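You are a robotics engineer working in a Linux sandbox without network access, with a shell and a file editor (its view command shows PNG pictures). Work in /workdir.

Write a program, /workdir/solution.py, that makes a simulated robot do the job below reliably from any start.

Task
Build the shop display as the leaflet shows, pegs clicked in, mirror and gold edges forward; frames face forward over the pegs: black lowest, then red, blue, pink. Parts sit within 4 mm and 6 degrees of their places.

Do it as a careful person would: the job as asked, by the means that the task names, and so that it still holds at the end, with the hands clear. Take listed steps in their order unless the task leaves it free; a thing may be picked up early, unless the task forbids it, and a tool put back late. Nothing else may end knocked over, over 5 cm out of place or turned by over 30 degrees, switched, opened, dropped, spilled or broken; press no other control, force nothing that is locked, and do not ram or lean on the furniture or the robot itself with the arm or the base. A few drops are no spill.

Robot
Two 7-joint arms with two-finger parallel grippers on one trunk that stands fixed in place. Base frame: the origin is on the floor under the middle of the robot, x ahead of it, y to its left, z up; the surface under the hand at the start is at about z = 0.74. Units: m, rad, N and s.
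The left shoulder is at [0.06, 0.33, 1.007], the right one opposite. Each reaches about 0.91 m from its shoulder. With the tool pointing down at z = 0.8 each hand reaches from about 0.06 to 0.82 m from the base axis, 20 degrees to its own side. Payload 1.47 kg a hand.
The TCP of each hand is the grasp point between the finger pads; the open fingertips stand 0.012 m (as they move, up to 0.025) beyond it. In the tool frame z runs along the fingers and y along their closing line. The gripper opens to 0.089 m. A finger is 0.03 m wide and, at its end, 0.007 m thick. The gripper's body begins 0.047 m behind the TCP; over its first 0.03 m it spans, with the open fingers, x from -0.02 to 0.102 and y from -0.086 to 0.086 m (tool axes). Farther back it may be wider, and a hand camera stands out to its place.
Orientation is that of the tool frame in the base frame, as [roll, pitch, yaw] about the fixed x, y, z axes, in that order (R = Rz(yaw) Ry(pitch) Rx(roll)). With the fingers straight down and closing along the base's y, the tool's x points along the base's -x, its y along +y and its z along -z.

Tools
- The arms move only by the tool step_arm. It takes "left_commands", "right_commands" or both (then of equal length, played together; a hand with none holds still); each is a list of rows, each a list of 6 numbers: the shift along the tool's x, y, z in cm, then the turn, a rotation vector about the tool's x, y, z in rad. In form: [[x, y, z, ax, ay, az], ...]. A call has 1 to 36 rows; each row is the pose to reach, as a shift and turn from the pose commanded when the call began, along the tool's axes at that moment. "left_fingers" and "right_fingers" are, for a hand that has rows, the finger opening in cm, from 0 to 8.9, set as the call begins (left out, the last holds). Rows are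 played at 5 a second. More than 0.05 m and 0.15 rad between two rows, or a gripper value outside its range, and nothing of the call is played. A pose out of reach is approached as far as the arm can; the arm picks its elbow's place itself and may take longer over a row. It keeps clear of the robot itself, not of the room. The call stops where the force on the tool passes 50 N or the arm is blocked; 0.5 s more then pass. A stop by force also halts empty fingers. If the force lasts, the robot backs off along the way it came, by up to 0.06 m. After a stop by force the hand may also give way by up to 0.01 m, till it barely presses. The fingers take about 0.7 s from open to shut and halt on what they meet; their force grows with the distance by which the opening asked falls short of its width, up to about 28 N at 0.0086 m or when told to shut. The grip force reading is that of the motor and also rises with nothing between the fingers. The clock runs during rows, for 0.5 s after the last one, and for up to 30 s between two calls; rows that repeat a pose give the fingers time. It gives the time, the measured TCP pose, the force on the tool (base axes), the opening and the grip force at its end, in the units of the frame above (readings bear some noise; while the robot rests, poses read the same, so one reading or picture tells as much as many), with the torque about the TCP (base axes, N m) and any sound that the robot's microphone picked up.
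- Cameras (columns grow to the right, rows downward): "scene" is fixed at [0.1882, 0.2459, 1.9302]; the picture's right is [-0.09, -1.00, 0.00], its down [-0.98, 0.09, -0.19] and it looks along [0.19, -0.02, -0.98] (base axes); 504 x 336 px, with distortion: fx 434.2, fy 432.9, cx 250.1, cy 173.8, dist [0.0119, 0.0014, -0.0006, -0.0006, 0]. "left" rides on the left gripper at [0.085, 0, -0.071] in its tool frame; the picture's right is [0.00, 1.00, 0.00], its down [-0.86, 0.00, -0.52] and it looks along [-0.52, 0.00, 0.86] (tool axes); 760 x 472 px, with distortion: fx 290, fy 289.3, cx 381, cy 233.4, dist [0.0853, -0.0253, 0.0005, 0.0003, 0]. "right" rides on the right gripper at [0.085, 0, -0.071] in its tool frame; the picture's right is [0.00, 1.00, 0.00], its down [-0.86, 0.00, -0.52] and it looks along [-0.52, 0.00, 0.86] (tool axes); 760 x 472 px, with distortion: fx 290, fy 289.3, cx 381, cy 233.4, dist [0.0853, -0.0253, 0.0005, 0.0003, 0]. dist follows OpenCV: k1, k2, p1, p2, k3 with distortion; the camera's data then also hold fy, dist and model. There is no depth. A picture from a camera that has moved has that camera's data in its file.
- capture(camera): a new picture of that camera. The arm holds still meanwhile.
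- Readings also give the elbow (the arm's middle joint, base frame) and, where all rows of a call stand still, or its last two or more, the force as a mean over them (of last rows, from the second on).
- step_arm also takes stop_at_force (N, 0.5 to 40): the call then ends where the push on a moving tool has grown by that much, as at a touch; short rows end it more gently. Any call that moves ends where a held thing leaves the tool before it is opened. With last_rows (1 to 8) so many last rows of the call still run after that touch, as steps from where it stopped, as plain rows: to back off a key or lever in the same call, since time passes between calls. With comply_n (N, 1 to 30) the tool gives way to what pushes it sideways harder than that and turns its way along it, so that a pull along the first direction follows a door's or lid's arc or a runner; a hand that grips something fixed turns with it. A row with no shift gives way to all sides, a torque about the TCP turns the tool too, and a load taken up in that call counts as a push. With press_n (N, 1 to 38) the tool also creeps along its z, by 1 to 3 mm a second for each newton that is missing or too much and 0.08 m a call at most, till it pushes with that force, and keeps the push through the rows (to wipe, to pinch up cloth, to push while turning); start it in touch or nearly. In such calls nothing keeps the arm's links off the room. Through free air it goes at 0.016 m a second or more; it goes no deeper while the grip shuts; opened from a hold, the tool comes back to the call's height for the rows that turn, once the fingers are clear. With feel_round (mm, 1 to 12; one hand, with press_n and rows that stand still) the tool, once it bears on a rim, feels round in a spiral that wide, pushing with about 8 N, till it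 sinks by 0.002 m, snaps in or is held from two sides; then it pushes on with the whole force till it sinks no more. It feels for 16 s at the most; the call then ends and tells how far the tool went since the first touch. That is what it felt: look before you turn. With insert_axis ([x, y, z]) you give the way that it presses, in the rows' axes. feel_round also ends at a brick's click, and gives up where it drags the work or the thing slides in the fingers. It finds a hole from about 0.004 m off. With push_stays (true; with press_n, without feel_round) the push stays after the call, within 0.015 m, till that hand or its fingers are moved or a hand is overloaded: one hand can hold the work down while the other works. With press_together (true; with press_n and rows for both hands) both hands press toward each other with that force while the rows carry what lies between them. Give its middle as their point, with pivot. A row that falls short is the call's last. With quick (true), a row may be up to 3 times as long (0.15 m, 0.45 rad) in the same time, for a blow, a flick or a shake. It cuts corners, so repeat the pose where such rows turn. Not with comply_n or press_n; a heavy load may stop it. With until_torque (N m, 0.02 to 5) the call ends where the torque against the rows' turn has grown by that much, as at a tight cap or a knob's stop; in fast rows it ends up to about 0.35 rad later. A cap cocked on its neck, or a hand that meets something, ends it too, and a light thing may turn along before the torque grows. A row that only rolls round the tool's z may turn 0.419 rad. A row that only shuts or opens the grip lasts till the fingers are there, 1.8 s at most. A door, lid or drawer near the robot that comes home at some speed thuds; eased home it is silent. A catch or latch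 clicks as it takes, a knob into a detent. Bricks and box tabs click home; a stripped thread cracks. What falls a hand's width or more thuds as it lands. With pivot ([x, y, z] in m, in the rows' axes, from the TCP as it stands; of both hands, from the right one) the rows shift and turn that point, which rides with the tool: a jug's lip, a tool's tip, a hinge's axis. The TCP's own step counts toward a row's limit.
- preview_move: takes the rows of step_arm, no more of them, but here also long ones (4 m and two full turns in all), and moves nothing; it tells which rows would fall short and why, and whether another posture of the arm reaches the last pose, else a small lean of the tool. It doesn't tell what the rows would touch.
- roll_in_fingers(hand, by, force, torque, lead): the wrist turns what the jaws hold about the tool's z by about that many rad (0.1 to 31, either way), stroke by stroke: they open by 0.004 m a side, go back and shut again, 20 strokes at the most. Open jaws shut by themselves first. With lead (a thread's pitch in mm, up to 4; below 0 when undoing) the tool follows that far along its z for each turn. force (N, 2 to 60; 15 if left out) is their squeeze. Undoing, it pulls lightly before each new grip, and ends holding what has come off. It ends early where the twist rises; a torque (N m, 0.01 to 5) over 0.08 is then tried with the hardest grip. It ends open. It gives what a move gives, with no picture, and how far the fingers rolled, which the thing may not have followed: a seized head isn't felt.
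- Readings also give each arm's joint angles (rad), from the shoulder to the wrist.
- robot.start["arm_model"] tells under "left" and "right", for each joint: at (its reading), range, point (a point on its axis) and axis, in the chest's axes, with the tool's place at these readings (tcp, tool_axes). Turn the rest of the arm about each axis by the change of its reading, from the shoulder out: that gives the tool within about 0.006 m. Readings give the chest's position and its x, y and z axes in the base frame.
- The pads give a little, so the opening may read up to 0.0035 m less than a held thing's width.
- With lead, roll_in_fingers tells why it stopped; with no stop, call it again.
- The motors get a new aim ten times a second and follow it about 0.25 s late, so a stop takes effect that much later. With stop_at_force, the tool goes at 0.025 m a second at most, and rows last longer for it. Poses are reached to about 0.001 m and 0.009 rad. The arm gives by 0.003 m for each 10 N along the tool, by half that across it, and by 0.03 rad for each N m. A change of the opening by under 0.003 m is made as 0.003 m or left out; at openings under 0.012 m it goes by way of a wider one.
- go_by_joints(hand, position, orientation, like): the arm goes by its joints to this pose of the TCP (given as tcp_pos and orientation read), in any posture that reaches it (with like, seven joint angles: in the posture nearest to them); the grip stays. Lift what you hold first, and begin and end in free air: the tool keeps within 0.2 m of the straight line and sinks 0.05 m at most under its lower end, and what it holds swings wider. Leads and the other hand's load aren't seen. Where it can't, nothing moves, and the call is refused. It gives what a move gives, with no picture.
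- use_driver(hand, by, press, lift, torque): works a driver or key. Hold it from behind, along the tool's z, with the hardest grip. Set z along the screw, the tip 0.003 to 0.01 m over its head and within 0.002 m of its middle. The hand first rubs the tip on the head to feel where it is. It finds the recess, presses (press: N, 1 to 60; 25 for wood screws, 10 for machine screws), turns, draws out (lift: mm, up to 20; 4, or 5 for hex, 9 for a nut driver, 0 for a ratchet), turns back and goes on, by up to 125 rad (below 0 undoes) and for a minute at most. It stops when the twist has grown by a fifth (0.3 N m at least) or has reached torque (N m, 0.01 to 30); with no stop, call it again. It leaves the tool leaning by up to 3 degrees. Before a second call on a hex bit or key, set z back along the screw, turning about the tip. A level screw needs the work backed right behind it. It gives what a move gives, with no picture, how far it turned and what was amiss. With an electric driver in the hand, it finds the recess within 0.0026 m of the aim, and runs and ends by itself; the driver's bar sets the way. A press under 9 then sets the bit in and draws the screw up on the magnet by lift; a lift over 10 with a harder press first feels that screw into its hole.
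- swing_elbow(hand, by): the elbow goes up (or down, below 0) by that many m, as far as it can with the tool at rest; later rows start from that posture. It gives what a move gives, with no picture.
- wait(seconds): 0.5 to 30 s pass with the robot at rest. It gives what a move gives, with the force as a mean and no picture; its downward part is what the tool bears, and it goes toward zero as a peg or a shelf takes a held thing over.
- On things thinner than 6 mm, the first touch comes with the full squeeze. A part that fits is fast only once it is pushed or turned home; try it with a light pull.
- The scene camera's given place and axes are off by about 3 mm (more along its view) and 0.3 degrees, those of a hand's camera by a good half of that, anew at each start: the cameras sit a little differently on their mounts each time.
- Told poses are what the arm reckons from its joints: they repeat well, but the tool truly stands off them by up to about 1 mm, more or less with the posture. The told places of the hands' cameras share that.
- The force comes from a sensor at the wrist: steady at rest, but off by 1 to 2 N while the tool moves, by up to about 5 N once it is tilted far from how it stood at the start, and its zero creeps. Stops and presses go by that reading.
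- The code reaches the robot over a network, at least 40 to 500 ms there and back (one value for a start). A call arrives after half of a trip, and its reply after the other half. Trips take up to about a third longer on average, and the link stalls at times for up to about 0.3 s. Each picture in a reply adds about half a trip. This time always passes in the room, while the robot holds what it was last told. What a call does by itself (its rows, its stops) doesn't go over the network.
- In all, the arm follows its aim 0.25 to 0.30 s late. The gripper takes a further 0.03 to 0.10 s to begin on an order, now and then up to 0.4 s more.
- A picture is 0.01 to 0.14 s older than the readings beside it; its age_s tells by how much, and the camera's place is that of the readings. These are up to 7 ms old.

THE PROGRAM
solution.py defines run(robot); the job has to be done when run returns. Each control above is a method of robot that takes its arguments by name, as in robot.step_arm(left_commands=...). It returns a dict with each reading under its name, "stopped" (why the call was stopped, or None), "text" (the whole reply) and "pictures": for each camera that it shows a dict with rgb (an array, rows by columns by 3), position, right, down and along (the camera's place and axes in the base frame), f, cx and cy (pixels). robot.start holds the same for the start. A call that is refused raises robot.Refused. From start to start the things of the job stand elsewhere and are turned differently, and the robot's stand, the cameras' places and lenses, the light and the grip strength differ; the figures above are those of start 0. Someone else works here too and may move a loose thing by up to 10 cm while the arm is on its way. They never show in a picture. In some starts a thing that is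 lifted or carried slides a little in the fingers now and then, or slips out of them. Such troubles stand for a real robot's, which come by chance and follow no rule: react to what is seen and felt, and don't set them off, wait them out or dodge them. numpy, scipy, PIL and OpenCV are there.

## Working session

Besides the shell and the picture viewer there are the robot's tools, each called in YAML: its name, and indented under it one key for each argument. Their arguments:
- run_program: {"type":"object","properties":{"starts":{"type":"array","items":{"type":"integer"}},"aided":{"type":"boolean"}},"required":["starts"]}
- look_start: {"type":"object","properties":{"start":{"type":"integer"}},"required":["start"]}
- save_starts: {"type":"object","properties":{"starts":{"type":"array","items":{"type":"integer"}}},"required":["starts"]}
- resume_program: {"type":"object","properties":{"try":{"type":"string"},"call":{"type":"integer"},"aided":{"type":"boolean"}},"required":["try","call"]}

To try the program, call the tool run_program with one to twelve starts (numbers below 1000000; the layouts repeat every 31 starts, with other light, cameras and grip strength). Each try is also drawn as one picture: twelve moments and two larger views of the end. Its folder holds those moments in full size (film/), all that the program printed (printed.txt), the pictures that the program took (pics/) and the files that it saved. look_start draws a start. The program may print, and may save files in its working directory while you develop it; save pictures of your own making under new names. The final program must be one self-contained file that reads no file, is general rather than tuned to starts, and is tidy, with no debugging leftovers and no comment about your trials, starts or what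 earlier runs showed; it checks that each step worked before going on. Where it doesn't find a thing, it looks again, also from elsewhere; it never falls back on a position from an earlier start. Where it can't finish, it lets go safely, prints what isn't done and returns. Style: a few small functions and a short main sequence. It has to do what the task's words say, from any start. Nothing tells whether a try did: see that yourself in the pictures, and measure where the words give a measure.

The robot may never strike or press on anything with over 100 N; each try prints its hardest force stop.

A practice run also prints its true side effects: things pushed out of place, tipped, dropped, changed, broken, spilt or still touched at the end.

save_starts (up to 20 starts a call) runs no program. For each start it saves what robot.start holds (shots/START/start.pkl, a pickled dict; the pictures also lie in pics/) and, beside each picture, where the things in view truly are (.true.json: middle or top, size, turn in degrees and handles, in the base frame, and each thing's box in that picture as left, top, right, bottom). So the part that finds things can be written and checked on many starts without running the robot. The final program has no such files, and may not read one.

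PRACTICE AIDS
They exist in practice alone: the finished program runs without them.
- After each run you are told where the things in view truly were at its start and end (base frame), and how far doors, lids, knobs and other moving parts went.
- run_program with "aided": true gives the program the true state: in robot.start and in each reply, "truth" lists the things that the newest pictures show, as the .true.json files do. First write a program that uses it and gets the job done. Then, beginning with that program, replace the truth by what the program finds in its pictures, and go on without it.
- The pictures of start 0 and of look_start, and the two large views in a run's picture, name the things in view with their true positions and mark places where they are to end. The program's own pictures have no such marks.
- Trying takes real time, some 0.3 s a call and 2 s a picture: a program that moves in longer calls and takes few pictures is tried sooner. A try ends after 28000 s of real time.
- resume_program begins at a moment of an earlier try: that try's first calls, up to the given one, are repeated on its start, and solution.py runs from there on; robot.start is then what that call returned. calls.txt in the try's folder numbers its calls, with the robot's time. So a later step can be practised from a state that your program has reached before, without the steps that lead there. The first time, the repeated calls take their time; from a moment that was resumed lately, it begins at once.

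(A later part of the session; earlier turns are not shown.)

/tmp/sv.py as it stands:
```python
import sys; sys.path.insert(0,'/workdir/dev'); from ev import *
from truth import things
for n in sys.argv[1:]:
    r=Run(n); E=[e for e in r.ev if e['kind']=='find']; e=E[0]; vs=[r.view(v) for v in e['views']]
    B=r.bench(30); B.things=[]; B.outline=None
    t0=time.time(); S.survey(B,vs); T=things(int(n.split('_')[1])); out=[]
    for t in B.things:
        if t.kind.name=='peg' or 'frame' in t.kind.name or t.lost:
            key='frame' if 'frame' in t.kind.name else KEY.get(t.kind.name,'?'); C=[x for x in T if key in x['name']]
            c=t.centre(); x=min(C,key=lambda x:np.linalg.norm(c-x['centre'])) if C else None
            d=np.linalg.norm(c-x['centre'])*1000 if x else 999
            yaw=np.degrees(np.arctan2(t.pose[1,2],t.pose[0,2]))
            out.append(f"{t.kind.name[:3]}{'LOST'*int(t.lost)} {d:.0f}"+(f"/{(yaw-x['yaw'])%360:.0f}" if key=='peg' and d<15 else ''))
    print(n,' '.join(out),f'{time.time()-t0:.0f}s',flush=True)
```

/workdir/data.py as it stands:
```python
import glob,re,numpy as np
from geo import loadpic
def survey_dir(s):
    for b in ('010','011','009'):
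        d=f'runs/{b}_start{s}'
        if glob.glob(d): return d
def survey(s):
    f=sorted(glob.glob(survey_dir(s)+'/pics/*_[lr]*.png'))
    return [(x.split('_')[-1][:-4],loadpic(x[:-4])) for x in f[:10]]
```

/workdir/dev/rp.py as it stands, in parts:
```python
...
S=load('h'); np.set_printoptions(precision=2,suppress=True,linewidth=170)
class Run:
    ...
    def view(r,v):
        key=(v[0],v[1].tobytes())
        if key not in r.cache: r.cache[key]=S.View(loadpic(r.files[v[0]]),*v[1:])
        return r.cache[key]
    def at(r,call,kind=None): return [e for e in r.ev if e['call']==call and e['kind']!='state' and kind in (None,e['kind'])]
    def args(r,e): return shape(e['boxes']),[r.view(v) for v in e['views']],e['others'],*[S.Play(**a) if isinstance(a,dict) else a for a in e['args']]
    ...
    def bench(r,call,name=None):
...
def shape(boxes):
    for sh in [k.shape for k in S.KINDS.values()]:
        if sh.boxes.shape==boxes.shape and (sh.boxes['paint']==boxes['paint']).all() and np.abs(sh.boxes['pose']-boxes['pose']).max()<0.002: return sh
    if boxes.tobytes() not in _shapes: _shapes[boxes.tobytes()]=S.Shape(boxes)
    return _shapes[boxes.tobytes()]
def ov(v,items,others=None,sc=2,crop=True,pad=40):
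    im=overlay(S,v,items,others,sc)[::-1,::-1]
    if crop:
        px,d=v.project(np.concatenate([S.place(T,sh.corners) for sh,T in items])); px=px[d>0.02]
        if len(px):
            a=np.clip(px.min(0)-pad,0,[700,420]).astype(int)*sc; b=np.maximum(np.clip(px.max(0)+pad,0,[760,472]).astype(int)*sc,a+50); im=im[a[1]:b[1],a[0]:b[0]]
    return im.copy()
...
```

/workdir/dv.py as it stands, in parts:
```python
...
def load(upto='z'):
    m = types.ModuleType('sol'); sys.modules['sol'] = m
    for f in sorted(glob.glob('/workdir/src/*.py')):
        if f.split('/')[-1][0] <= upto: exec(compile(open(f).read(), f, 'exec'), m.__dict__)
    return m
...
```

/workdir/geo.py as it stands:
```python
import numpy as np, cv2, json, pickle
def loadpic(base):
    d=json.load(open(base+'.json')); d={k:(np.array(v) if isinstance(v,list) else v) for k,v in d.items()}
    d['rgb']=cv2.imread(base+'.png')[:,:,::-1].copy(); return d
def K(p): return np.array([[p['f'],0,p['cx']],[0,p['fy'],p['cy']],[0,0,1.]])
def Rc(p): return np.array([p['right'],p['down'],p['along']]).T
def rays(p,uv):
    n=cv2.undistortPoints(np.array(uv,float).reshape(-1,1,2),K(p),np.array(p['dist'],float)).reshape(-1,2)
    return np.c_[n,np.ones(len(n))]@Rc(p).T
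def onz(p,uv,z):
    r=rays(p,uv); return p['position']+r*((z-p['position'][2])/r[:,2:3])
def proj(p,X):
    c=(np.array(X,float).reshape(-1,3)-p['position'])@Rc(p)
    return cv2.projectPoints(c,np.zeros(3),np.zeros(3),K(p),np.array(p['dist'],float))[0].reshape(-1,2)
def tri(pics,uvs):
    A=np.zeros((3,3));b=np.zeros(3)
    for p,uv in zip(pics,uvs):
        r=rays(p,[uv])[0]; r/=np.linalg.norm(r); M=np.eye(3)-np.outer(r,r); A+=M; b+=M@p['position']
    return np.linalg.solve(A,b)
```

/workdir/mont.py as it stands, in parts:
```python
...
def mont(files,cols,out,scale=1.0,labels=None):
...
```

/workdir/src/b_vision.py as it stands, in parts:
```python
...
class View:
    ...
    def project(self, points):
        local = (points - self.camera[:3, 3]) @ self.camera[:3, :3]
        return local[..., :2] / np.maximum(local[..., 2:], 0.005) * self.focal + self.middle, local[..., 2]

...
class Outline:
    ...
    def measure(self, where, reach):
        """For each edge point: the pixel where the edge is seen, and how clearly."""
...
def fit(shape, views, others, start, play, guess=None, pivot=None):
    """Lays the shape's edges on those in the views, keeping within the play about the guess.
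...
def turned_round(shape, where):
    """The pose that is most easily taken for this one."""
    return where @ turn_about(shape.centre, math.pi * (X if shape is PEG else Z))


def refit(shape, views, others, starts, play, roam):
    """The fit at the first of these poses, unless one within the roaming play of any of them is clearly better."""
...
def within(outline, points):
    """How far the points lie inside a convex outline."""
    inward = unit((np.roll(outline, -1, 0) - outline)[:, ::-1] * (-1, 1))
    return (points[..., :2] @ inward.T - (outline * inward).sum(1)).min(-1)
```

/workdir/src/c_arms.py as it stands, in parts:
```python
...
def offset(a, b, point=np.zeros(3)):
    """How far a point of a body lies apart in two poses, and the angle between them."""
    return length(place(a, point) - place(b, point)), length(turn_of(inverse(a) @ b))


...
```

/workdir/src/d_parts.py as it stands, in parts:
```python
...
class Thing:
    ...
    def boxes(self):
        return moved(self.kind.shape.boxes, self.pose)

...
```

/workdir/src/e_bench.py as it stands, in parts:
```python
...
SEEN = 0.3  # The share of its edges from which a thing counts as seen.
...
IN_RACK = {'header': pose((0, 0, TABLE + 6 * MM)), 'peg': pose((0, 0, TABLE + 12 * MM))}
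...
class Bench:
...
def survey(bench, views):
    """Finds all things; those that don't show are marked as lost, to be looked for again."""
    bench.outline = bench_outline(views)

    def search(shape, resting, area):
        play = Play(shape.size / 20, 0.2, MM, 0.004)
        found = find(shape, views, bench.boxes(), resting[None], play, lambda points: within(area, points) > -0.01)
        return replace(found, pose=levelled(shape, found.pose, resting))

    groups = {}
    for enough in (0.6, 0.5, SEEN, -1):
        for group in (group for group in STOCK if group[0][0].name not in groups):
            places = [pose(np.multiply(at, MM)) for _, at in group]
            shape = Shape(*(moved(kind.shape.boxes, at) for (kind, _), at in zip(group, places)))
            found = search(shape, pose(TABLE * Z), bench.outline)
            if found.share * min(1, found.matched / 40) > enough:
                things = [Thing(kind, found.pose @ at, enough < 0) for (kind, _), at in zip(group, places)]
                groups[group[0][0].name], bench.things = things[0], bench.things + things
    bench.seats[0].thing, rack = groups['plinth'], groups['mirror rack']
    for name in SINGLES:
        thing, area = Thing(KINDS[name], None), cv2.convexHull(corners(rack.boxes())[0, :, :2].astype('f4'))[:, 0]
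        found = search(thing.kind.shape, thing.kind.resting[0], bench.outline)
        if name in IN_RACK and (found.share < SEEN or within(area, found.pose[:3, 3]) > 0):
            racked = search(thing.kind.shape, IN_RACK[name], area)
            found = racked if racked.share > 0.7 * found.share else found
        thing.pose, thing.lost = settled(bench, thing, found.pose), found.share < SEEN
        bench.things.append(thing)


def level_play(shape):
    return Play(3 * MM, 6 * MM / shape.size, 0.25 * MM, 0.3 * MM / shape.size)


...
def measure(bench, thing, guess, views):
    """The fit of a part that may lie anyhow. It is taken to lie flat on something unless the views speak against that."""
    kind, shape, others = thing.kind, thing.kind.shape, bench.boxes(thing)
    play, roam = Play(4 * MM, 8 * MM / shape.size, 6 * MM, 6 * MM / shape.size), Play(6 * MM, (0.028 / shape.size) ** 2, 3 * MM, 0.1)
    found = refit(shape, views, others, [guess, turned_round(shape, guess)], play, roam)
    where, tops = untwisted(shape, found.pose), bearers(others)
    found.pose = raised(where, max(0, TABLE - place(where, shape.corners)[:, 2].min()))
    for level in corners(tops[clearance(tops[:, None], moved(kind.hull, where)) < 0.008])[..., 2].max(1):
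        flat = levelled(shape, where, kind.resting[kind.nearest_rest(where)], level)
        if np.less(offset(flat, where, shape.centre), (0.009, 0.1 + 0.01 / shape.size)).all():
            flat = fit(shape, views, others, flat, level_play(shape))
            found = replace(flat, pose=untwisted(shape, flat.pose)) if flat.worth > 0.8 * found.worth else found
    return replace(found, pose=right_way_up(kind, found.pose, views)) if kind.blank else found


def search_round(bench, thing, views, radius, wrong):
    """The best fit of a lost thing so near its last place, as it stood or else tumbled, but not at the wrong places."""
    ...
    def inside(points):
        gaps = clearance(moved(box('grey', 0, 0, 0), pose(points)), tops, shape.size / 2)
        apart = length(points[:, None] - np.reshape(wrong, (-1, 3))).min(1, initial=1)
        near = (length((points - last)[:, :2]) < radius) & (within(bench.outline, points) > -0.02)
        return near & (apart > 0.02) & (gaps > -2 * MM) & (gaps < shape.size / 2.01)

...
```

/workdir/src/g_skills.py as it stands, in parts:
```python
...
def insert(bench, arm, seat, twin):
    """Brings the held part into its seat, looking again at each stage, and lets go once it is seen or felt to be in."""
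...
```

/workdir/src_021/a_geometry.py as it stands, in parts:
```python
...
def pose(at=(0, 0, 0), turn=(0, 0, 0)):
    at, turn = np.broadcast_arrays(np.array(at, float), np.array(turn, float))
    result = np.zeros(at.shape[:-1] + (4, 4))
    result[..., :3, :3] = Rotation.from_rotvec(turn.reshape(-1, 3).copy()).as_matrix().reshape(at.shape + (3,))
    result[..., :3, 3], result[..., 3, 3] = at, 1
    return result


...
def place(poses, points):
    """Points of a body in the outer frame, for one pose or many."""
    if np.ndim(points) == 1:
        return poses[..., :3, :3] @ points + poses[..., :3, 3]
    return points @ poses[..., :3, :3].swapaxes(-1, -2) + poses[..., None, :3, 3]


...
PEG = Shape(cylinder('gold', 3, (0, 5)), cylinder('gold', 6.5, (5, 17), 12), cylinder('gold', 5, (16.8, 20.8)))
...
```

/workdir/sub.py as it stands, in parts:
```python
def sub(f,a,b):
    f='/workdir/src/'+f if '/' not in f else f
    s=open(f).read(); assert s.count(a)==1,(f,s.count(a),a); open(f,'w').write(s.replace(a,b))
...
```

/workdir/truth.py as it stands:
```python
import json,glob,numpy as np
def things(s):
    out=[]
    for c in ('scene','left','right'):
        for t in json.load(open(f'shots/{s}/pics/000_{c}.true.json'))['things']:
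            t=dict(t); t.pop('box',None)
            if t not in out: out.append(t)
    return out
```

```bash
cd /workdir; cat dev/both.sh dev/sv.py dev/off.py; cat /tmp/sk.py; cat dev/rp.py; nproc; free -m
```

```text
#!/bin/bash
# both.sh script starts...
s=$1; shift; a=(); b=(); k=0
for x in "$@"; do if ((k++%2)); then b+=($x); else a+=($x); fi; done
export OMP_NUM_THREADS=1
python $s ${a[@]} > /tmp/s0.txt 2>&1 & python $s ${b[@]} > /tmp/s1.txt 2>&1; wait; cat /tmp/s0.txt /tmp/s1.txt
import sys; sys.path.insert(0,'/workdir')
from dv import *; from truth import things; import time,pickle
S=load('e'); np.set_printoptions(precision=1,suppress=True,linewidth=170); cv2.setNumThreads(1)
for s in map(int,sys.argv[1:]):
    class R: start=pickle.load(open(f'/workdir/shots/{s}/start.pkl','rb'))
    V,_=survey_views(S,s); TT=[true_pose(S,t) for t in things(s)]; B=S.Bench(R); t0=time.time(); S.survey(B,V); line=f'{s:2d}'
    for t in B.things:
        key=[k for k in('plinth','side','shelf','mirror','header','plate','frame','peg') if k in t.kind.name and 'rack' not in t.kind.name]; c=t.kind.shape.centre*(key!=['frame'])
        if t.lost: line+=f' | {t.kind.name} LOST'; continue
        C=[T for kk,_,T in TT if [kk]==key]
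        if C:
            T=min(C,key=lambda T:np.linalg.norm(S.place(T,c)-S.place(t.pose,c))); d=np.linalg.norm(S.place(T,c)-S.place(t.pose,c))*1000
            a=np.degrees(np.arccos(np.clip(T[:3,2]@t.pose[:3,2],-1,1))) if key==['peg'] else min(np.degrees(S.offset(T@w,t.pose)[1]) for w in t.kind.twins)
            if (d>4 or a>(15 if key==['peg'] else 3)) and not(key==['peg'] and d>25): line+=f' | {t.kind.name} {d:.0f}/{a:.0f}'
    print(line,f'{time.time()-t0:.0f}s',flush=True)
    pickle.dump((B.outline,[(t.kind.name,t.pose,t.lost) for t in B.things]),open(f'/workdir/view/sv{s}.pkl','wb'))
# offline planner test with perfect perception
import sys; sys.path.insert(0,'/workdir')
from dv import *; from truth import things; import time,pickle
S=load('h'); np.set_printoptions(precision=2,suppress=True,linewidth=170)
def scene(s):
    class R: start=pickle.load(open(f'/workdir/shots/{s}/start.pkl','rb'))
    B=S.Bench(R); B.outline,L=pickle.load(open(f'/workdir/view/sv{s}.pkl','rb'))
    B.outline=cv2.convexHull(np.r_[B.outline,B.outline-[0.75,0]*(B.outline[:,:1]>B.outline[:,0].max()-0.05)].astype('f4'))[:,0]
    kinds={**S.KINDS,**{k.name:k for g in S.STOCK for k,_ in g}}
    B.things=[S.Thing(kinds[n],p,l) for n,p,l in L]; B.seats[0].thing=B.things[0]
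    TT=[true_pose(S,t) for t in things(s)]
    for t in B.things:
        if t.lost:
            key=[k for k in('header','frame','peg') if k in t.kind.name]
            for kk,_,T in TT:
                if [kk]==key and min(np.linalg.norm(o.centre()-S.place(T,t.kind.shape.centre)) for o in B.things if not o.lost and key[0] in o.kind.name or o is B.things[0])>0.016:
                    t.pose=S.settled(B,t,T); t.lost=False; break
    for a in B.arms: a.aim=a.pose=a.rest(); a.joints=a.chain.solve(a.aim[None])[0][0]
    return B
def desc(t,p):
    g=p.first.grasp; z=(t.pose@g['entry'])[2,2]
    return f"{p.first.arm.side[0]}{'~' if abs(g['entry']-g['tool']).max()>1e-6 else ''}{np.degrees(np.arccos(np.clip(-z,-1,1))):.0f}"+('A' if p.spot is not None else 'H' if p.second else '')+f":{p.cost:.0f}"
if __name__=='__main__':
  for s in map(int,sys.argv[1:]):
    B=scene(s); line=f'{s:2d}'; t0=time.time()
    for seat in B.seats[1:]:
        C=sorted([t for t in B.loose() if t.kind is seat.kind],key=lambda t:(t.lost,t.pose[0,3])); out=''
        st=S.Seating(B,seat,B.boxes(*C)); t=C[0]
        for k in range(3):
            for t in C:
                p=S.Plan() if t.lost else S.best_plan(B,t,st)
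                if p.first: break
            else:
                t=C[0]; free=np.isfinite(S.pick_costs(B,t,S.box('grey',1,1,1))).any()
                out+='?' if t.lost else 'SEAT!' if np.isinf(st.costs).all() else 'PLAN!' if np.isfinite(S.pick_costs(B,t,B.boxes(t))).any() else 'BLOCK!' if free else 'FAR!'; break
            out+=desc(t,p)+'>'*(p.spot is not None)
            if p.spot is None: break
            t.pose=p.spot; C=[t]
        seat.thing=t; t.lost=False; B.note(B.plinth,B.plinth.pose); line+=f' {seat.kind.name[:2].upper()} {out}'
    print(line,f'{time.time()-t0:.0f}s',flush=True)
import sys; sys.path.insert(0,'/workdir/dev')
from rp import *
def where(T,sh): return f"{(S.place(T,sh.centre)*1000).round()} tilt {np.degrees(np.arccos(np.clip(T[2,2],-1,1))):.0f}"
def truth(e,name):
    key='frame' if 'frame' in name else name
    return [t for t in e['truth'] if key in t.get('name','') and 'centre' in t]
for name in sys.argv[1:]:
    r=Run(name)
    for i,e in enumerate(r.ev):
        if e['kind']=='state' and e['name']=='seek':
            seq=[]
            for f in r.ev[i+1:]:
                if f['kind']=='state': break
                seq.append(f)
            if not seq or seq[0]['kind']!='find' or not isinstance(seq[0]['names'],str) or seq[0]['names'] in('','plinth'): continue
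            B=r.bench(e['call'],'seek'); nm=seq[0]['names']
            c=[t for t in B.things if t.kind.name==nm and t.lost]
            if not c: continue
            t=c[0]; print(name,'#',e['call'],nm,'last',where(t.pose,t.kind.shape),'fallen',t.fallen)
            g=None
            for f in seq[:5]:
                views=[r.view(v) for v in f['views']]; t0=time.time()
                if f['kind']=='find':
                    g=S.search_round(B,t,views,0.16 if len(views)==2 else 2,[]); o=g
                elif f['kind']=='refit' and len(views)==2 and g is not None: o=S.measure(B,t,g.pose,views)
                else: continue
                tr=truth(f,nm); cc=S.place(o.pose,t.kind.shape.centre); tr=min(tr,key=lambda x:np.linalg.norm(cc-x['centre'])) if tr else None
                print('  ',f['call'],f['kind'],len(views),'old',where(f['result']['pose'],t.kind.shape),f"{f['result']['matched']/(f['result']['expected']+4):.2f}",'| new',where(o.pose,t.kind.shape),f'{o.share:.2f}/{o.expected} {time.time()-t0:.1f}s','| true',tr and ((np.array(tr['centre'])*1000).round(),tr['tilt']))
# replay helpers for traced runs
import sys; sys.path.insert(0,'/workdir'); sys.path.insert(0,'/workdir/dev')
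from dv import *; from geo import loadpic; from mont import mont; import pickle,re,time
S=load('h'); np.set_printoptions(precision=2,suppress=True,linewidth=170)
class Run:
    def __init__(r,name):
        r.dir='/workdir/runs/'+(name if 'start' in name else name.replace('_','_start')); r.ev=[]; f=open(r.dir+'/events.pkl','rb')
        while True:
            try: r.ev.append(pickle.load(f))
            except Exception: break
        mine=[f'{int(m[1]):03d}_{m[2]}' for m in (re.match(r'\s*\d+ #(\d+)\s+picture (\w+)',l) for l in open(r.dir+'/log.txt')) if m]
        files=sorted((p[:-4] for p in glob.glob(r.dir+'/pics/*.png') if not p.split('/')[-1].startswith('000')),key=lambda p:int(p.split('/')[-1].split('_')[0]))
        r.files=dict(zip(mine,files)); r.cache={}
    def view(r,v):
        key=(v[0],v[1].tobytes())
        if key not in r.cache: r.cache[key]=S.View(loadpic(r.files[v[0]]),*v[1:])
        return r.cache[key]
    def at(r,call,kind=None): return [e for e in r.ev if e['call']==call and e['kind']!='state' and kind in (None,e['kind'])]
    def args(r,e): return shape(e['boxes']),[r.view(v) for v in e['views']],e['others'],*[S.Play(**a) if isinstance(a,dict) else a for a in e['args']]
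    def pic(r,call): return [f for k,f in r.files.items() if int(k.split('_')[0])==call][0]+'.png'
    def bench(r,call,name=None):
        e=[e for e in r.ev if e['kind']=='state' and e['call']<=call and name in (None,e['name'])][-1]; s=int(r.dir.split('start')[1])%31
        class R: start=pickle.load(open(f'/workdir/shots/{s}/start.pkl','rb'))
        B=S.Bench(R); B.outline=e['outline']; kinds={**S.KINDS,**{k.name:k for g in S.STOCK for k,_ in g}}
        for n,p,l,f,k in e['things']:
            B.things.append(S.Thing(kinds[n],p,l,f))
            if k is not None: B.seats[k].thing=B.things[-1]
        for a,(aim,q,w,m,g) in zip(B.arms,e['arms']): a.aim=a.pose=aim; a.joints=q; a.width=w; a.mount=m; a.gain=g
        return B
_shapes={}
def shape(boxes):
    for sh in [k.shape for k in S.KINDS.values()]:
        if sh.boxes.shape==boxes.shape and (sh.boxes['paint']==boxes['paint']).all() and np.abs(sh.boxes['pose']-boxes['pose']).max()<0.002: return sh
    if boxes.tobytes() not in _shapes: _shapes[boxes.tobytes()]=S.Shape(boxes)
    return _shapes[boxes.tobytes()]
def ov(v,items,others=None,sc=2,crop=True,pad=40):
    im=overlay(S,v,items,others,sc)[::-1,::-1]
    if crop:
        px,d=v.project(np.concatenate([S.place(T,sh.corners) for sh,T in items])); px=px[d>0.02]
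        if len(px):
            a=np.clip(px.min(0)-pad,0,[700,420]).astype(int)*sc; b=np.maximum(np.clip(px.max(0)+pad,0,[760,472]).astype(int)*sc,a+50); im=im[a[1]:b[1],a[0]:b[0]]
    return im.copy()
def show(r,calls,kinds=('refit','fit','find'),W=620,cols=3,out='view/a.png',pad=30):
    ims,labels=[],[]
    for c in calls:
        c,idx=(c if isinstance(c,tuple) else (c,None))
        for k,e in enumerate(r.at(c)):
            if e['kind'] in kinds and (idx is None or k==idx):
                sh,vs,others,*_=r.args(e)
                for v in vs[:3]:
                    im=ov(v,[(sh,e['result']['pose'])],others,3,True,pad); s=min(W/im.shape[1],W*0.65/im.shape[0])
                    ims.append(cv2.resize(im,None,fx=s,fy=s,interpolation=cv2.INTER_AREA if s<1 else cv2.INTER_CUBIC)); labels.append(f"{c}.{k} {e['result']['matched']/(e['result']['expected']+4):.2f}")
    mont(ims,min(cols,len(ims)),out,labels=labels)
if __name__=='__main__':
    show(Run(sys.argv[1]),[tuple(map(int,a.split('.'))) if '.' in a else int(a) for a in sys.argv[2:]])
2
               total        used        free      shared  buff/cache   available
Mem:            3984         376        3221          13         627        3608
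Swap:              0           0           0
```

```bash
cd /workdir; export OMP_NUM_THREADS=1; mkdir -p view/old_sv; cp view/sv*.pkl view/old_sv/; (python dev/sv.py 2 6 11 15 22 30 > /tmp/sv_a.txt 2>&1 &) ; timeout 500 python /tmp/sk.py 020_0 021_22; sleep 20; cat /tmp/sv_a.txt
```

```text
020_0 # 184 peg last [417. 205. 790.] tilt 21 fallen True
   188 find 2 old [267. 174. 771.] tilt 30 0.61 | new [418. 203. 792.] tilt 21 0.58/223 1.3s | true (array([418., 203., 794.]), 90)
   192 refit 2 old [254. 199. 772.] tilt 145 0.11 | new [414. 206. 794.] tilt 52 0.53/131 0.1s | true (array([418., 203., 794.]), 90)
   211 find 8 old [290. -27. 879.] tilt 123 0.59 | new [418. 202. 791.] tilt 21 0.54/515 4.3s | true (array([418., 203., 794.]), 90)
   215 refit 2 old [290. -27. 879.] tilt 123 0.00 | new [415. 203. 790.] tilt 37 0.68/162 0.1s | true (array([418., 203., 794.]), 90)
   219 find 2 old [257. 329. 911.] tilt 24 0.29 | new [418. 205. 792.] tilt 38 0.63/242 1.7s | true (array([418., 203., 794.]), 90)
020_0 # 248 peg last [343. 178. 746.] tilt 90 fallen False
   252 find 2 old [322. 241. 749.] tilt 90 0.66 | new [323. 241. 753.] tilt 106 0.69/422 2.4s | true (array([344., 310., 746.]), 90)
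   256 refit 2 old [321. 241. 749.] tilt 90 0.68 | new [321. 241. 747.] tilt 90 0.68/356 0.2s | true (array([321., 241., 747.]), 90)
020_0 # 392 peg last [417. 205. 790.] tilt 21 fallen True
   396 find 2 old [319. 111. 750.] tilt 68 0.74 | new [319. 112. 750.] tilt 70 0.75/364 1.9s | true (array([318., 110., 747.]), 90)
   400 refit 2 old [317. 110. 747.] tilt 82 0.74 | new [317. 110. 747.] tilt 90 0.70/398 0.2s | true (array([318., 110., 747.]), 90)
020_0 # 408 header last [313.  24. 760.] tilt 0 fallen True
   412 find 2 old [331.  23. 757.] tilt 122 0.84 | new [332.  22. 752.] tilt 106 0.68/94 2.8s | true (array([330.,  22., 756.]), 57)
   416 refit 2 old [330.  22. 756.] tilt 122 0.89 | new [331.  22. 755.] tilt 63 0.82/93 0.2s | true (array([330.,  22., 756.]), 57)
021_22 # 72 side panel last [446.  50. 827.] tilt 3 fallen True
   76 find 2 old [343.  58. 818.] tilt 8 0.44 | new [343.  57. 819.] tilt 8 0.44/266 2.8s | true (array([446.,  50., 829.]), 3)
   80 refit 2 old [347.  57. 817.] tilt 8 0.05 | new [355.  81. 841.] tilt 19 0.09/281 0.2s | true (array([446.,  50., 829.]), 3)
   100 find 8 old [448.  52. 830.] tilt 3 0.56 | new [448.  52. 830.] tilt 3 0.57/592 5.8s | true (array([446.,  50., 829.]), 3)
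   104 refit 2 old [446.  50. 827.] tilt 3 0.56 | new [446.  50. 827.] tilt 3 0.56/292 0.2s | true (array([446.,  50., 829.]), 3)
021_22 # 267 peg last [505. 263. 746.] tilt 90 fallen False
   271 find 2 old [504. 263. 745.] tilt 90 0.76 | new [504. 263. 745.] tilt 91 0.78/393 2.2s | true (array([505., 264., 746.]), 90)
   275 refit 2 old [505. 264. 746.] tilt 90 0.66 | new [505. 264. 746.] tilt 90 0.68/380 0.2s | true (array([505., 264., 746.]), 90)
021_22 # 352 peg last [497. 135. 814.] tilt 20 fallen True
   358 find 2 old [465.  26. 827.] tilt 116 0.18 | new [499. 141. 822.] tilt 85 0.65/333 1.7s | true (array([498., 141., 822.]), 90)
   362 refit 2 old [466.  29. 828.] tilt 108 0.10 | new [497. 139. 821.] tilt 90 0.63/296 0.1s | true (array([498., 141., 822.]), 90)
   382 find 8 old [288.  34. 872.] tilt 100 0.57 | new [372. -62. 761.] tilt 7 0.56/516 2.9s | true (array([498., 141., 822.]), 90)
   386 refit 2 old [314.  41. 875.] tilt 68 0.19 | new [369. -65. 759.] tilt 2 0.62/161 0.1s | true (array([498., 141., 822.]), 90)
   390 find 2 old [282. 156. 794.] tilt 53 0.50 | new [498. 141. 814.] tilt 20 0.55/125 1.1s | true (array([498., 141., 822.]), 90)
 2 9s
 6 | dish LOST | red frame LOST | pink frame 7/180 10s
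11 | peg 1/73 9s
15 6s
22 | red frame LOST 7s
30 | red frame LOST 6s
```

```bash
cd /workdir; export OMP_NUM_THREADS=1; dev/both.sh dev/sv.py $(seq 0 30) | sort -n; python - <<'E'
import pickle
for s in range(31):
    o=pickle.load(open(f'view/old_sv/sv{s}.pkl','rb'))[1]
    l=[n for n,p,l in o if l]
    if l: print('old',s,l)
E
grep -n "def survey_views" -A25 dv.py
```

```text
 0 6s
 1 6s
 2 6s
 3 6s
 4 | red frame LOST | peg LOST | peg LOST 6s
 5 6s
 6 | dish LOST | red frame LOST | pink frame 7/178 | peg LOST 6s
 7 | peg 3/153 6s
 8 6s
 9 | peg 1/36 | peg 2/92 6s
10 | carton LOST | peg LOST 7s
11 6s
12 6s
13 | peg 2/167 | peg 2/15 7s
14 6s
15 6s
16 7s
17 | peg 2/19 6s
18 | peg 2/172 6s
19 6s
20 | black frame LOST | peg 3/179 | peg 1/179 7s
21 | dish LOST | red frame LOST | peg LOST 6s
22 | red frame LOST 7s
23 | red frame LOST 6s
24 | red frame LOST 7s
25 | peg 1/54 6s
26 6s
27 | carton LOST 6s
28 | red frame LOST 6s
29 | red frame LOST 6s
30 | peg 1/86 6s
old 4 ['red frame', 'peg', 'peg']
old 6 ['dish', 'red frame', 'peg', 'peg']
old 7 ['rails', 'shelf', 'shelf', 'shelf', 'shelf']
old 10 ['peg']
old 11 ['black frame']
old 15 ['black frame']
old 20 ['black frame']
old 21 ['dish', 'red frame', 'peg']
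old 22 ['red frame', 'peg']
old 23 ['peg']
old 24 ['red frame']
old 26 ['rails', 'shelf', 'shelf', 'shelf', 'shelf']
old 28 ['red frame', 'peg']
old 29 ['red frame']
35:def survey_views(S, s, which=slice(2, None)):
36-    import pickle; from data import survey
37-    st = pickle.load(open(f'/workdir/shots/{s}/start.pkl', 'rb')); P = survey(s); cal = {}
38-    for c in ('left', 'right'):
39-        T = S.pose(st[c + '_tcp_pos'], S.Rotation.from_euler('xyz', st[c + '_orientation']).as_rotvec())
40-        m = S.inverse(T) @ cam_pose(S, st['pictures'][c]); pics = [p for k, p in P[2:] if k == c]; g = (160 / green_level(pics)) ** 0.8
41-        cal[c] = m, S.calibrated(m, [S.View(p, m, S.joined([]), g) for p in pics[:3]], 0.0888), g
42-    def view(c, p, w=0.0888):
43-        m, mm, g = cal[c]; tool = cam_pose(S, p) @ S.inverse(m)
44-        v = S.View(p, tool @ mm, S.moved(S.gripper(w)[:-1], tool), g); v.tool = tool; return v
45-    return [view(c, p) for c, p in P[which]], view
```

```bash
cd /workdir; grep -H LOST runs/021_start*/log.txt runs/020_start*/log.txt | cut -c1-150; grep -H "seek" runs/021_start*/log.txt | cut -c1-120
```

```text
runs/021_start0/log.txt:   992 #549 seek blue frame@(550 -183 766)
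runs/021_start0/log.txt:  1045 #568 seek blue frame@(592 -190 762)
runs/021_start0/log.txt:  1090 #584 seek blue frame@(609 -195 766)
runs/021_start13/log.txt:    79 #25  seek side panel@(565 306 815)
runs/021_start13/log.txt:   821 #400 seek peg@(682 -304 747)
runs/021_start17/log.txt:   812 #427 seek peg@(576 -432 750)
runs/021_start17/log.txt:   848 #441 seek peg@(575 -432 749)
runs/021_start21/log.txt:   879 #463 seek name plate@(531 -71 757)
runs/021_start22/log.txt:   167 #72  seek side panel@(446 50 827)
runs/021_start22/log.txt:   546 #267 seek peg@(505 263 746)
runs/021_start22/log.txt:   704 #352 seek peg@(497 135 814)
runs/021_start3/log.txt:    88 #26   seek peg@(887 122 746)
runs/021_start3/log.txt:   409 #143 seek shelf@(566 501 743)
runs/021_start4/log.txt:   154 #55    seek plinth@(470 244 750)
runs/021_start4/log.txt:   215 #73    seek plinth@(470 244 750)
runs/021_start4/log.txt:   272 #91    seek plinth@(470 245 750)
runs/021_start4/log.txt:   328 #109   seek plinth@(471 242 750)
runs/021_start4/log.txt:   386 #128   seek plinth@(470 243 750)
runs/021_start4/log.txt:   444 #147 seek side panel@(511 401 836)
```

```bash
cd /workdir; grep -n -A26 "= *$\|survey" runs/021_start22/log.txt | grep -v "find share" | sed -n 1,45p | cut -c1-150 | grep -i "peg\|frame"
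```

```text
(no output)
```

```bash
cd /workdir; sed -n 1,75p runs/021_start22/log.txt | cut -c1-150 | grep -v "step\|move\|picture\|park"; sed -n 1,34p dv.py; grep -n "def survey" -A14 data.py
```

```text
     0 #0   overview 
     4 #1     straighten left
     6 #2      go_b l n=0  -> (299.8 620.3 1120.1) F(-0.1 0.0 0.1) w88.8 
    40 #19  survey 
    40 #19   find share 0.60 of 977 cpu 0.8
    40 #19   find share 0.73 of 656 cpu 0.7
    40 #19   find share 0.47 of 1412 cpu 0.8
    40 #19   find share 0.60 of 1622 cpu 1.0
    40 #19   find share 0.63 of 72 cpu 0.6
    40 #19   find share 0.41 of 152 cpu 0.5
    40 #19   find share 0.59 of 219 cpu 0.4
    40 #19   find share 0.47 of 1411 cpu 0.9
    40 #19   find share 0.41 of 152 cpu 0.5
    40 #19   find share 0.59 of 219 cpu 0.5
    40 #19   find share 0.47 of 1412 cpu 0.9
    40 #19   find share 0.41 of 152 cpu 0.5
    40 #19   find share 0.79 of 309 cpu 0.5
    40 #19   find share 0.51 of 1684 cpu 0.7
    40 #19   find share 0.59 of 893 cpu 0.7
    40 #19   find share 0.57 of 1627 cpu 0.8
    40 #19   find share 0.62 of 1616 cpu 0.7
    40 #19   find share 0.62 of 1336 cpu 0.5
    40 #19   find share 0.58 of 1008 cpu 0.6
    40 #19   find share 0.72 of 457 cpu 0.6
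    40 #19   find share 0.65 of 232 cpu 0.5
    40 #19     plinth (457 129 740) yaw 88.6 tilt 0.0 
    40 #19     mirror rack (547 -2 740) yaw -0.4 tilt 0.0 
    40 #19     mirror (547 -2 744) yaw -0.4 tilt 0.0 
    40 #19     name plate (546 -74 746) yaw -0.4 tilt 0.0 
    40 #19     rails (545 539 740) yaw -101.1 tilt 0.0 
    40 #19     shelf (430 561 752) yaw -101.1 tilt 0.0 
    40 #19     shelf (507 546 752) yaw -101.1 tilt 0.0 
    40 #19     shelf (583 531 752) yaw -101.1 tilt 0.0 
    40 #19     shelf (660 516 752) yaw -101.1 tilt 0.0 
    40 #19     leaflet (768 443 740) yaw -79.4 tilt 0.0 
# dev helpers: load the source parts as one module, truth poses, overlays
import glob, numpy as np, cv2, math, types, sys
def load(upto='z'):
    m = types.ModuleType('sol'); sys.modules['sol'] = m
    for f in sorted(glob.glob('/workdir/src/*.py')):
        if f.split('/')[-1][0] <= upto: exec(compile(open(f).read(), f, 'exec'), m.__dict__)
    return m
def true_pose(S, t):
    n = t['name']; yaw = math.radians(t['yaw']); c = np.array(t['centre'], float)
    for key, shape, off in (('plinth', S.PLINTH, 0), ('side', S.PANEL, -math.pi / 2), ('shelf', S.SHELF, 0), ('mirror', S.MIRROR, 0), ('header', S.HEADER, 0), ('plate', S.PLATE, 0)):
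        if key in n:
            T = S.pose(turn=[0, 0, yaw + off]); T[:3, 3] = c - T[:3, :3] @ shape.centre
            T[2, 3] = t['foot_top_z'][0]
            return key, shape, T
    if 'frame' in n: return 'frame', S.FRAMES['blue'], S.pose([c[0], c[1], t['foot_top_z'][0]], [0, 0, yaw])
    if 'peg' in n:
        T = S.pose(turn=[0, 0, yaw]) @ S.pose(turn=[0, math.radians(t['tilt']), 0]); T[:3, 3] = c + [0, 0, 0.0005] - T[:3, :3] @ S.PEG.centre
        return 'peg', S.PEG, T
def green_level(pics):
    c = np.concatenate([p['rgb'][::4, ::4].reshape(-1, 3) for p in pics]).astype(float)
    m = (c[:, 1] > 1.35 * c[:, 0]) & (c[:, 1] > 1.05 * c[:, 2]) & (c[:, 1] > 60)
    return np.percentile(c[m, 1], 75)
def cam_pose(S, p): return S.pose_of(p['right'], p['down'], p['along'], p['position'])
def overlay(S, v, items, others=None, sc=2, reach=3):
    im = cv2.resize(v.rgb[:, :, ::-1].copy(), None, fx=sc, fy=sc, interpolation=cv2.INTER_CUBIC)
    pt = lambda u: tuple(np.round(((u + 0.5) * sc - 0.5) * 16).astype(int))
    for shape, T in items:
        o = S.Outline(v, shape, T, S.joined([]) if others is None else others)
        if len(o.at) < 1: continue
        seen, clear = o.measure(T, reach); px = v.project(S.place(T, o.at))[0]
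        for a, b, c in zip(px, seen, clear):
            cv2.circle(im, pt(a), 16, (0, 255, 255) if c > 0.3 else (0, 0, 255), -1, cv2.LINE_AA, 4)
            if c > 0.3: cv2.line(im, pt(a), pt(b), (255, 0, 255), 1, cv2.LINE_AA, 4)
    return im[::-1, ::-1].copy()
3:def survey_dir(s):
4-    for b in ('010','011','009'):
5-        d=f'runs/{b}_start{s}'
6-        if glob.glob(d): return d
7:def survey(s):
8-    f=sorted(glob.glob(survey_dir(s)+'/pics/*_[lr]*.png'))
9-    return [(x.split('_')[-1][:-4],loadpic(x[:-4])) for x in f[:10]]
```

```bash
cd /workdir; sed -n 75,100p runs/021_start22/log.txt | cut -c1-150 | grep -v "step\|move\|picture\|park"; grep -c LOST runs/021_start22/log.txt; for s in 4 21; do grep -A50 "survey" runs/021_start$s/log.txt | grep "frame\|peg" | head -8; done
```

```text
    40 #19     leaflet (768 443 740) yaw -79.4 tilt 0.0 
    40 #19     dish (340 359 740) yaw -149.4 tilt 0.0 
    40 #19     panel rack (524 340 740) yaw -96.1 tilt 0.0 
    40 #19     side panel (526 363 744) yaw -96.1 tilt 0.0 
    40 #19     side panel (521 316 744) yaw -96.1 tilt 0.0 
    40 #19     carton (897 -375 740) yaw -93.2 tilt 0.0 
    40 #19     header (699 -53 740) yaw 90.8 tilt 0.0 
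    40 #19     black frame (687 -215 740) yaw -126.3 tilt 0.0 
    40 #19     red frame (357 -181 740) yaw -117.1 tilt 0.0 
    40 #19     blue frame (613 -222 740) yaw -86.6 tilt 0.0 
    40 #19     pink frame (459 -215 740) yaw -113.9 tilt 0.0 
    40 #19     peg (519 -168 746) yaw 109.9 tilt 90.0 
    40 #19     peg (495 264 746) yaw 87.3 tilt 90.0 
    40 #19     peg (303 -58 746) yaw 167.2 tilt 90.0 
    40 #19     peg (964 842 746) yaw -121.1 tilt 90.0 
    40 #19  prepare 
    40 #19   choose_site 
    40 #19    =  cpu 1.2
    40 #19   make_room 
    40 #19    unblock peg@(955 848 746)
    40 #19     TROUBLE the hands can not get at the peg
    40 #19    empty_hands 
    40 #19  bring seat side panel (78 9 8)
    40 #19   best_plan side panel@(521 316 819)
    40 #19    = plan 5.3 left grasp at(0 64 100) z(0.00 0.71 -0.71) x(0.00 -0.71 -0.71) w5 cpu 0.1
    40 #19   take_hold side panel@(521 316 819) left grasp at(0 64 100) z(0.00 0.71 -0.71) x(0.00 -0.71 -0.71) w5
0
    44 #19     black frame (525 -84 740) yaw -120.2 tilt 0.0 
    44 #19     red frame (361 -102 740) yaw -92.9 tilt 0.0 
    44 #19     blue frame (669 -97 740) yaw -92.6 tilt 0.0 
    44 #19     pink frame (445 -121 740) yaw -89.2 tilt 0.0 
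    44 #19     peg (305 111 746) yaw 143.9 tilt 90.0 
    44 #19     peg (421 -55 746) yaw -76.6 tilt 90.0 
    44 #19     peg (331 -111 746) yaw -107.4 tilt 90.0 
    44 #19     peg (393 -123 746) yaw 60.1 tilt 90.0 
    39 #18     black frame (499 -198 740) yaw -98.9 tilt 0.0 
    39 #18     red frame (342 -240 740) yaw -86.1 tilt 0.0 
    39 #18     blue frame (685 -170 740) yaw -84.0 tilt 0.0 
    39 #18     pink frame (390 -195 740) yaw -99.4 tilt 0.0 
    39 #18     peg (641 200 746) yaw -9.4 tilt 90.0 
    39 #18     peg (644 -215 746) yaw -147.6 tilt 90.0 
    39 #18     peg (574 -176 746) yaw 125.0 tilt 90.0 
    39 #18     peg (287 -138 746) yaw 43.4 tilt 90.0 
```

```bash
cd /workdir; export OMP_NUM_THREADS=1; cat > /tmp/p.py <<'E'
import sys; sys.path.insert(0,'/workdir/dev')
from rp import *
r=Run('021_22'); E=[e for e in r.at(19) if e['kind']=='find']; e=E[-1]
sh,vs,others,*_=r.args(e); ims=[]
for v in vs:
    px,d=v.project(S.place(e['result']['pose'],sh.centre))
    if 0<px[0]<760 and 0<px[1]<472: ims.append(cv2.resize(ov(v,[(sh,e['result']['pose'])],others,3,True,40),(400,400)))
mont(ims,len(ims),'view/a.png'); print(len(ims), e['result']['matched'], e['result']['expected'],[ (round(x['result']['matched']),x['result']['expected']) for x in E[-4:]])
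E
python /tmp/p.py
```

```text
2 154.30758255815175 232 [(834, 1336), (583, 1008), (331, 457), (154, 232)]
```

View /workdir/view/a.png

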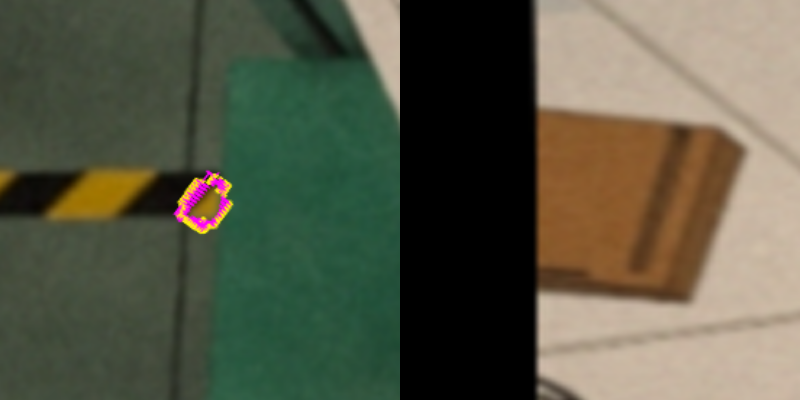

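```bash
cd /workdir; export OMP_NUM_THREADS=1; python - <<'E'
from sub import *
f='src/e_bench.py'
sub(f,"lambda points: within(area, points) > -0.01)","lambda points: within(area, points) > 0.005)")
sub(f,"""        if name in IN_RACK and (found.share < SEEN or within(area, found.pose[:3, 3]) > 0):
            racked = search(thing.kind.shape, IN_RACK[name], area)
            found = racked if racked.share > 0.7 * found.share else found
""","""        if name in IN_RACK:
            racked = search(thing.kind.shape, IN_RACK[name], area)
            found = racked if racked.share > SEEN and racked.worth > 0.5 * found.worth else found
""")
sub(f,"(within(bench.outline, points) > -0.02)","(within(bench.outline, points) > 0)")
sub(f,"""        if np.less(offset(flat, where, shape.centre), (0.009, 0.1 + 0.01 / shape.size)).all():
            flat = fit(shape, views, others, flat, level_play(shape))
""","""        if np.less(offset(flat, where, shape.centre), (0.009, 0.12 + 1.5 * roam.turn)).all():
            flat = refit(shape, views, others, [flat, turned_round(shape, flat)], level_play(shape), replace(roam, lift=0, tilt=0))
""")
E
timeout 500 python /tmp/sk.py 020_0 021_22 | grep -v "find "
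```

```text
020_0 # 184 peg last [417. 205. 790.] tilt 21 fallen True
   192 refit 2 old [254. 199. 772.] tilt 145 0.11 | new [420. 201. 794.] tilt 90 0.62/146 0.2s | true (array([418., 203., 794.]), 90)
   215 refit 2 old [290. -27. 879.] tilt 123 0.00 | new [415. 203. 794.] tilt 90 0.58/190 0.2s | true (array([418., 203., 794.]), 90)
020_0 # 248 peg last [343. 178. 746.] tilt 90 fallen False
   256 refit 2 old [321. 241. 749.] tilt 90 0.68 | new [321. 241. 747.] tilt 90 0.68/356 0.3s | true (array([321., 241., 747.]), 90)
020_0 # 392 peg last [417. 205. 790.] tilt 21 fallen True
   400 refit 2 old [317. 110. 747.] tilt 82 0.74 | new [318. 110. 747.] tilt 90 0.72/402 0.3s | true (array([318., 110., 747.]), 90)
020_0 # 408 header last [313.  24. 760.] tilt 0 fallen True
   416 refit 2 old [330.  22. 756.] tilt 122 0.89 | new [331.  22. 755.] tilt 62 0.82/93 0.2s | true (array([330.,  22., 756.]), 57)
021_22 # 72 side panel last [446.  50. 827.] tilt 3 fallen True
   80 refit 2 old [347.  57. 817.] tilt 8 0.05 | new [389.  49. 848.] tilt 15 0.07/312 0.2s | true (array([446.,  50., 829.]), 3)
   104 refit 2 old [446.  50. 827.] tilt 3 0.56 | new [446.  50. 827.] tilt 3 0.56/292 0.2s | true (array([446.,  50., 829.]), 3)
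021_22 # 267 peg last [505. 263. 746.] tilt 90 fallen False
   275 refit 2 old [505. 264. 746.] tilt 90 0.66 | new [505. 264. 746.] tilt 90 0.68/379 0.2s | true (array([505., 264., 746.]), 90)
021_22 # 352 peg last [497. 135. 814.] tilt 20 fallen True
   362 refit 2 old [466.  29. 828.] tilt 108 0.10 | new [497. 139. 821.] tilt 90 0.63/294 0.3s | true (array([498., 141., 822.]), 90)
   386 refit 2 old [314.  41. 875.] tilt 68 0.19 | new [369. -64. 758.] tilt 4 0.60/178 0.3s | true (array([498., 141., 822.]), 90)
```

```bash
cd /workdir; export OMP_NUM_THREADS=1; cat > /tmp/p.py <<'E'
import sys; sys.path.insert(0,'/workdir/dev')
from rp import *
r=Run('020_0'); B=r.bench(184,'seek'); t=[t for t in B.things if t.kind.name=='peg' and t.lost][0]; ims=[]
for c0,c in ((188,192),(211,215)):
    g=S.search_round(B,t,[r.view(v) for v in r.at(c0,'find')[0]['views']],0.16,[])
    vs=[r.view(v) for v in r.at(c,'refit')[0]['views']]; o=S.measure(B,t,g.pose,vs); print(o.share,o.pose[:3,2],S.place(o.pose,S.PEG.centre)*1000)
    for v in vs:
        ims.append(cv2.resize(ov(v,[(S.PEG,o.pose)],B.boxes(t),4,True,20),(380,380)))
        px=v.project(S.place(o.pose,S.PEG.centre))[0].astype(int); ims.append(cv2.resize(v.rgb[max(0,px[1]-30):px[1]+30,max(0,px[0]-30):px[0]+30,::-1].copy(),(380,380),interpolation=cv2.INTER_CUBIC))
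mont(ims,4,'view/a.png')
E
python /tmp/p.py
```

```text
0.619637591045522 [-0.52  0.85 -0.  ] [419.71 201.25 793.77]Traceback (most recent call last):
  File "/tmp/p.py", line 9, in <module>
    px=v.project(S.place(o.pose,S.PEG.centre))[0].astype(int); ims.append(cv2.resize(v.rgb[max(0,px[1]-30):px[1]+30,max(0,px[0]-30):px[0]+30,::-1].copy(),(380,380),interpolation=cv2.INTER_CUBIC))
                                                                          ~~~~~~~~~~^^^^^^^^^^^^^^^^^^^^^^^^^^^^^^^^^^^^^^^^^^^^^^^^^^^^^^^^^^^^^^^^^^^^^^^^^^^^^^^^^^^^^^^^^^^^^^^^^^^^^^^^^^^^^^
cv2.error: OpenCV(4.12.0) /io/opencv/modules/imgproc/src/resize.cpp:4208: error: (-215:Assertion failed) !ssize.empty() in function 'resize'
```

View /workdir/view/a.png

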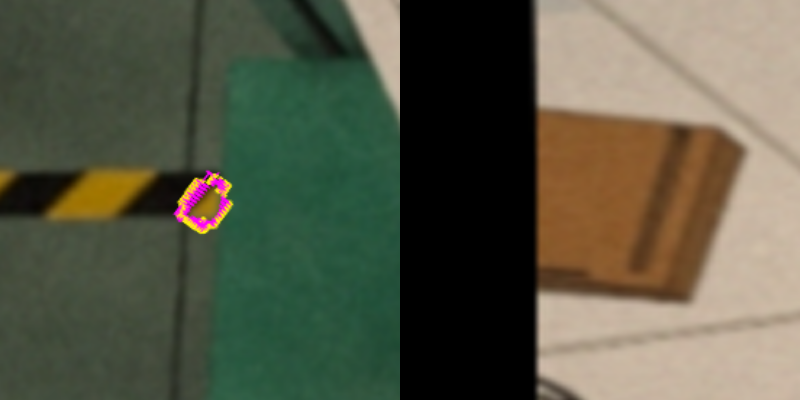

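```bash
cd /workdir; export OMP_NUM_THREADS=1; cat > /tmp/p.py <<'E'
import sys; sys.path.insert(0,'/workdir/dev')
from rp import *
r=Run('020_0'); B=r.bench(184,'seek'); t=[t for t in B.things if t.kind.name=='peg' and t.lost][0]; ims=[]
for c in (188,219):
    vs=[r.view(v) for v in r.at(c,'find')[0]['views']]; g=S.search_round(B,t,vs,0.16,[])
    o=S.measure(B,t,g.pose,vs); print(g.share,o.share,o.pose[:3,2],S.place(o.pose,S.PEG.centre)*1000)
    for v in vs:
        ims.append(cv2.resize(ov(v,[(S.PEG,o.pose)],B.boxes(t),4,True,20),(300,300)))
        px=v.project(S.place(o.pose,S.PEG.centre))[0].astype(int); ims.append(cv2.resize(v.rgb[max(0,px[1]-30):px[1]+30,max(0,px[0]-30):px[0]+30,::-1].copy(),(300,300),interpolation=cv2.INTER_CUBIC))
mont(ims,4,'view/a.png')
E
python /tmp/p.py
```

```text
0.5671033437806181 0.43275830898497014 [-0.24 -0.97 -0.  ] [416.72 206.9  793.7 ]
0.5878959234647871 0.45338116630310243 [ 0.2  -0.98 -0.  ] [412.33 205.87 793.76]
```

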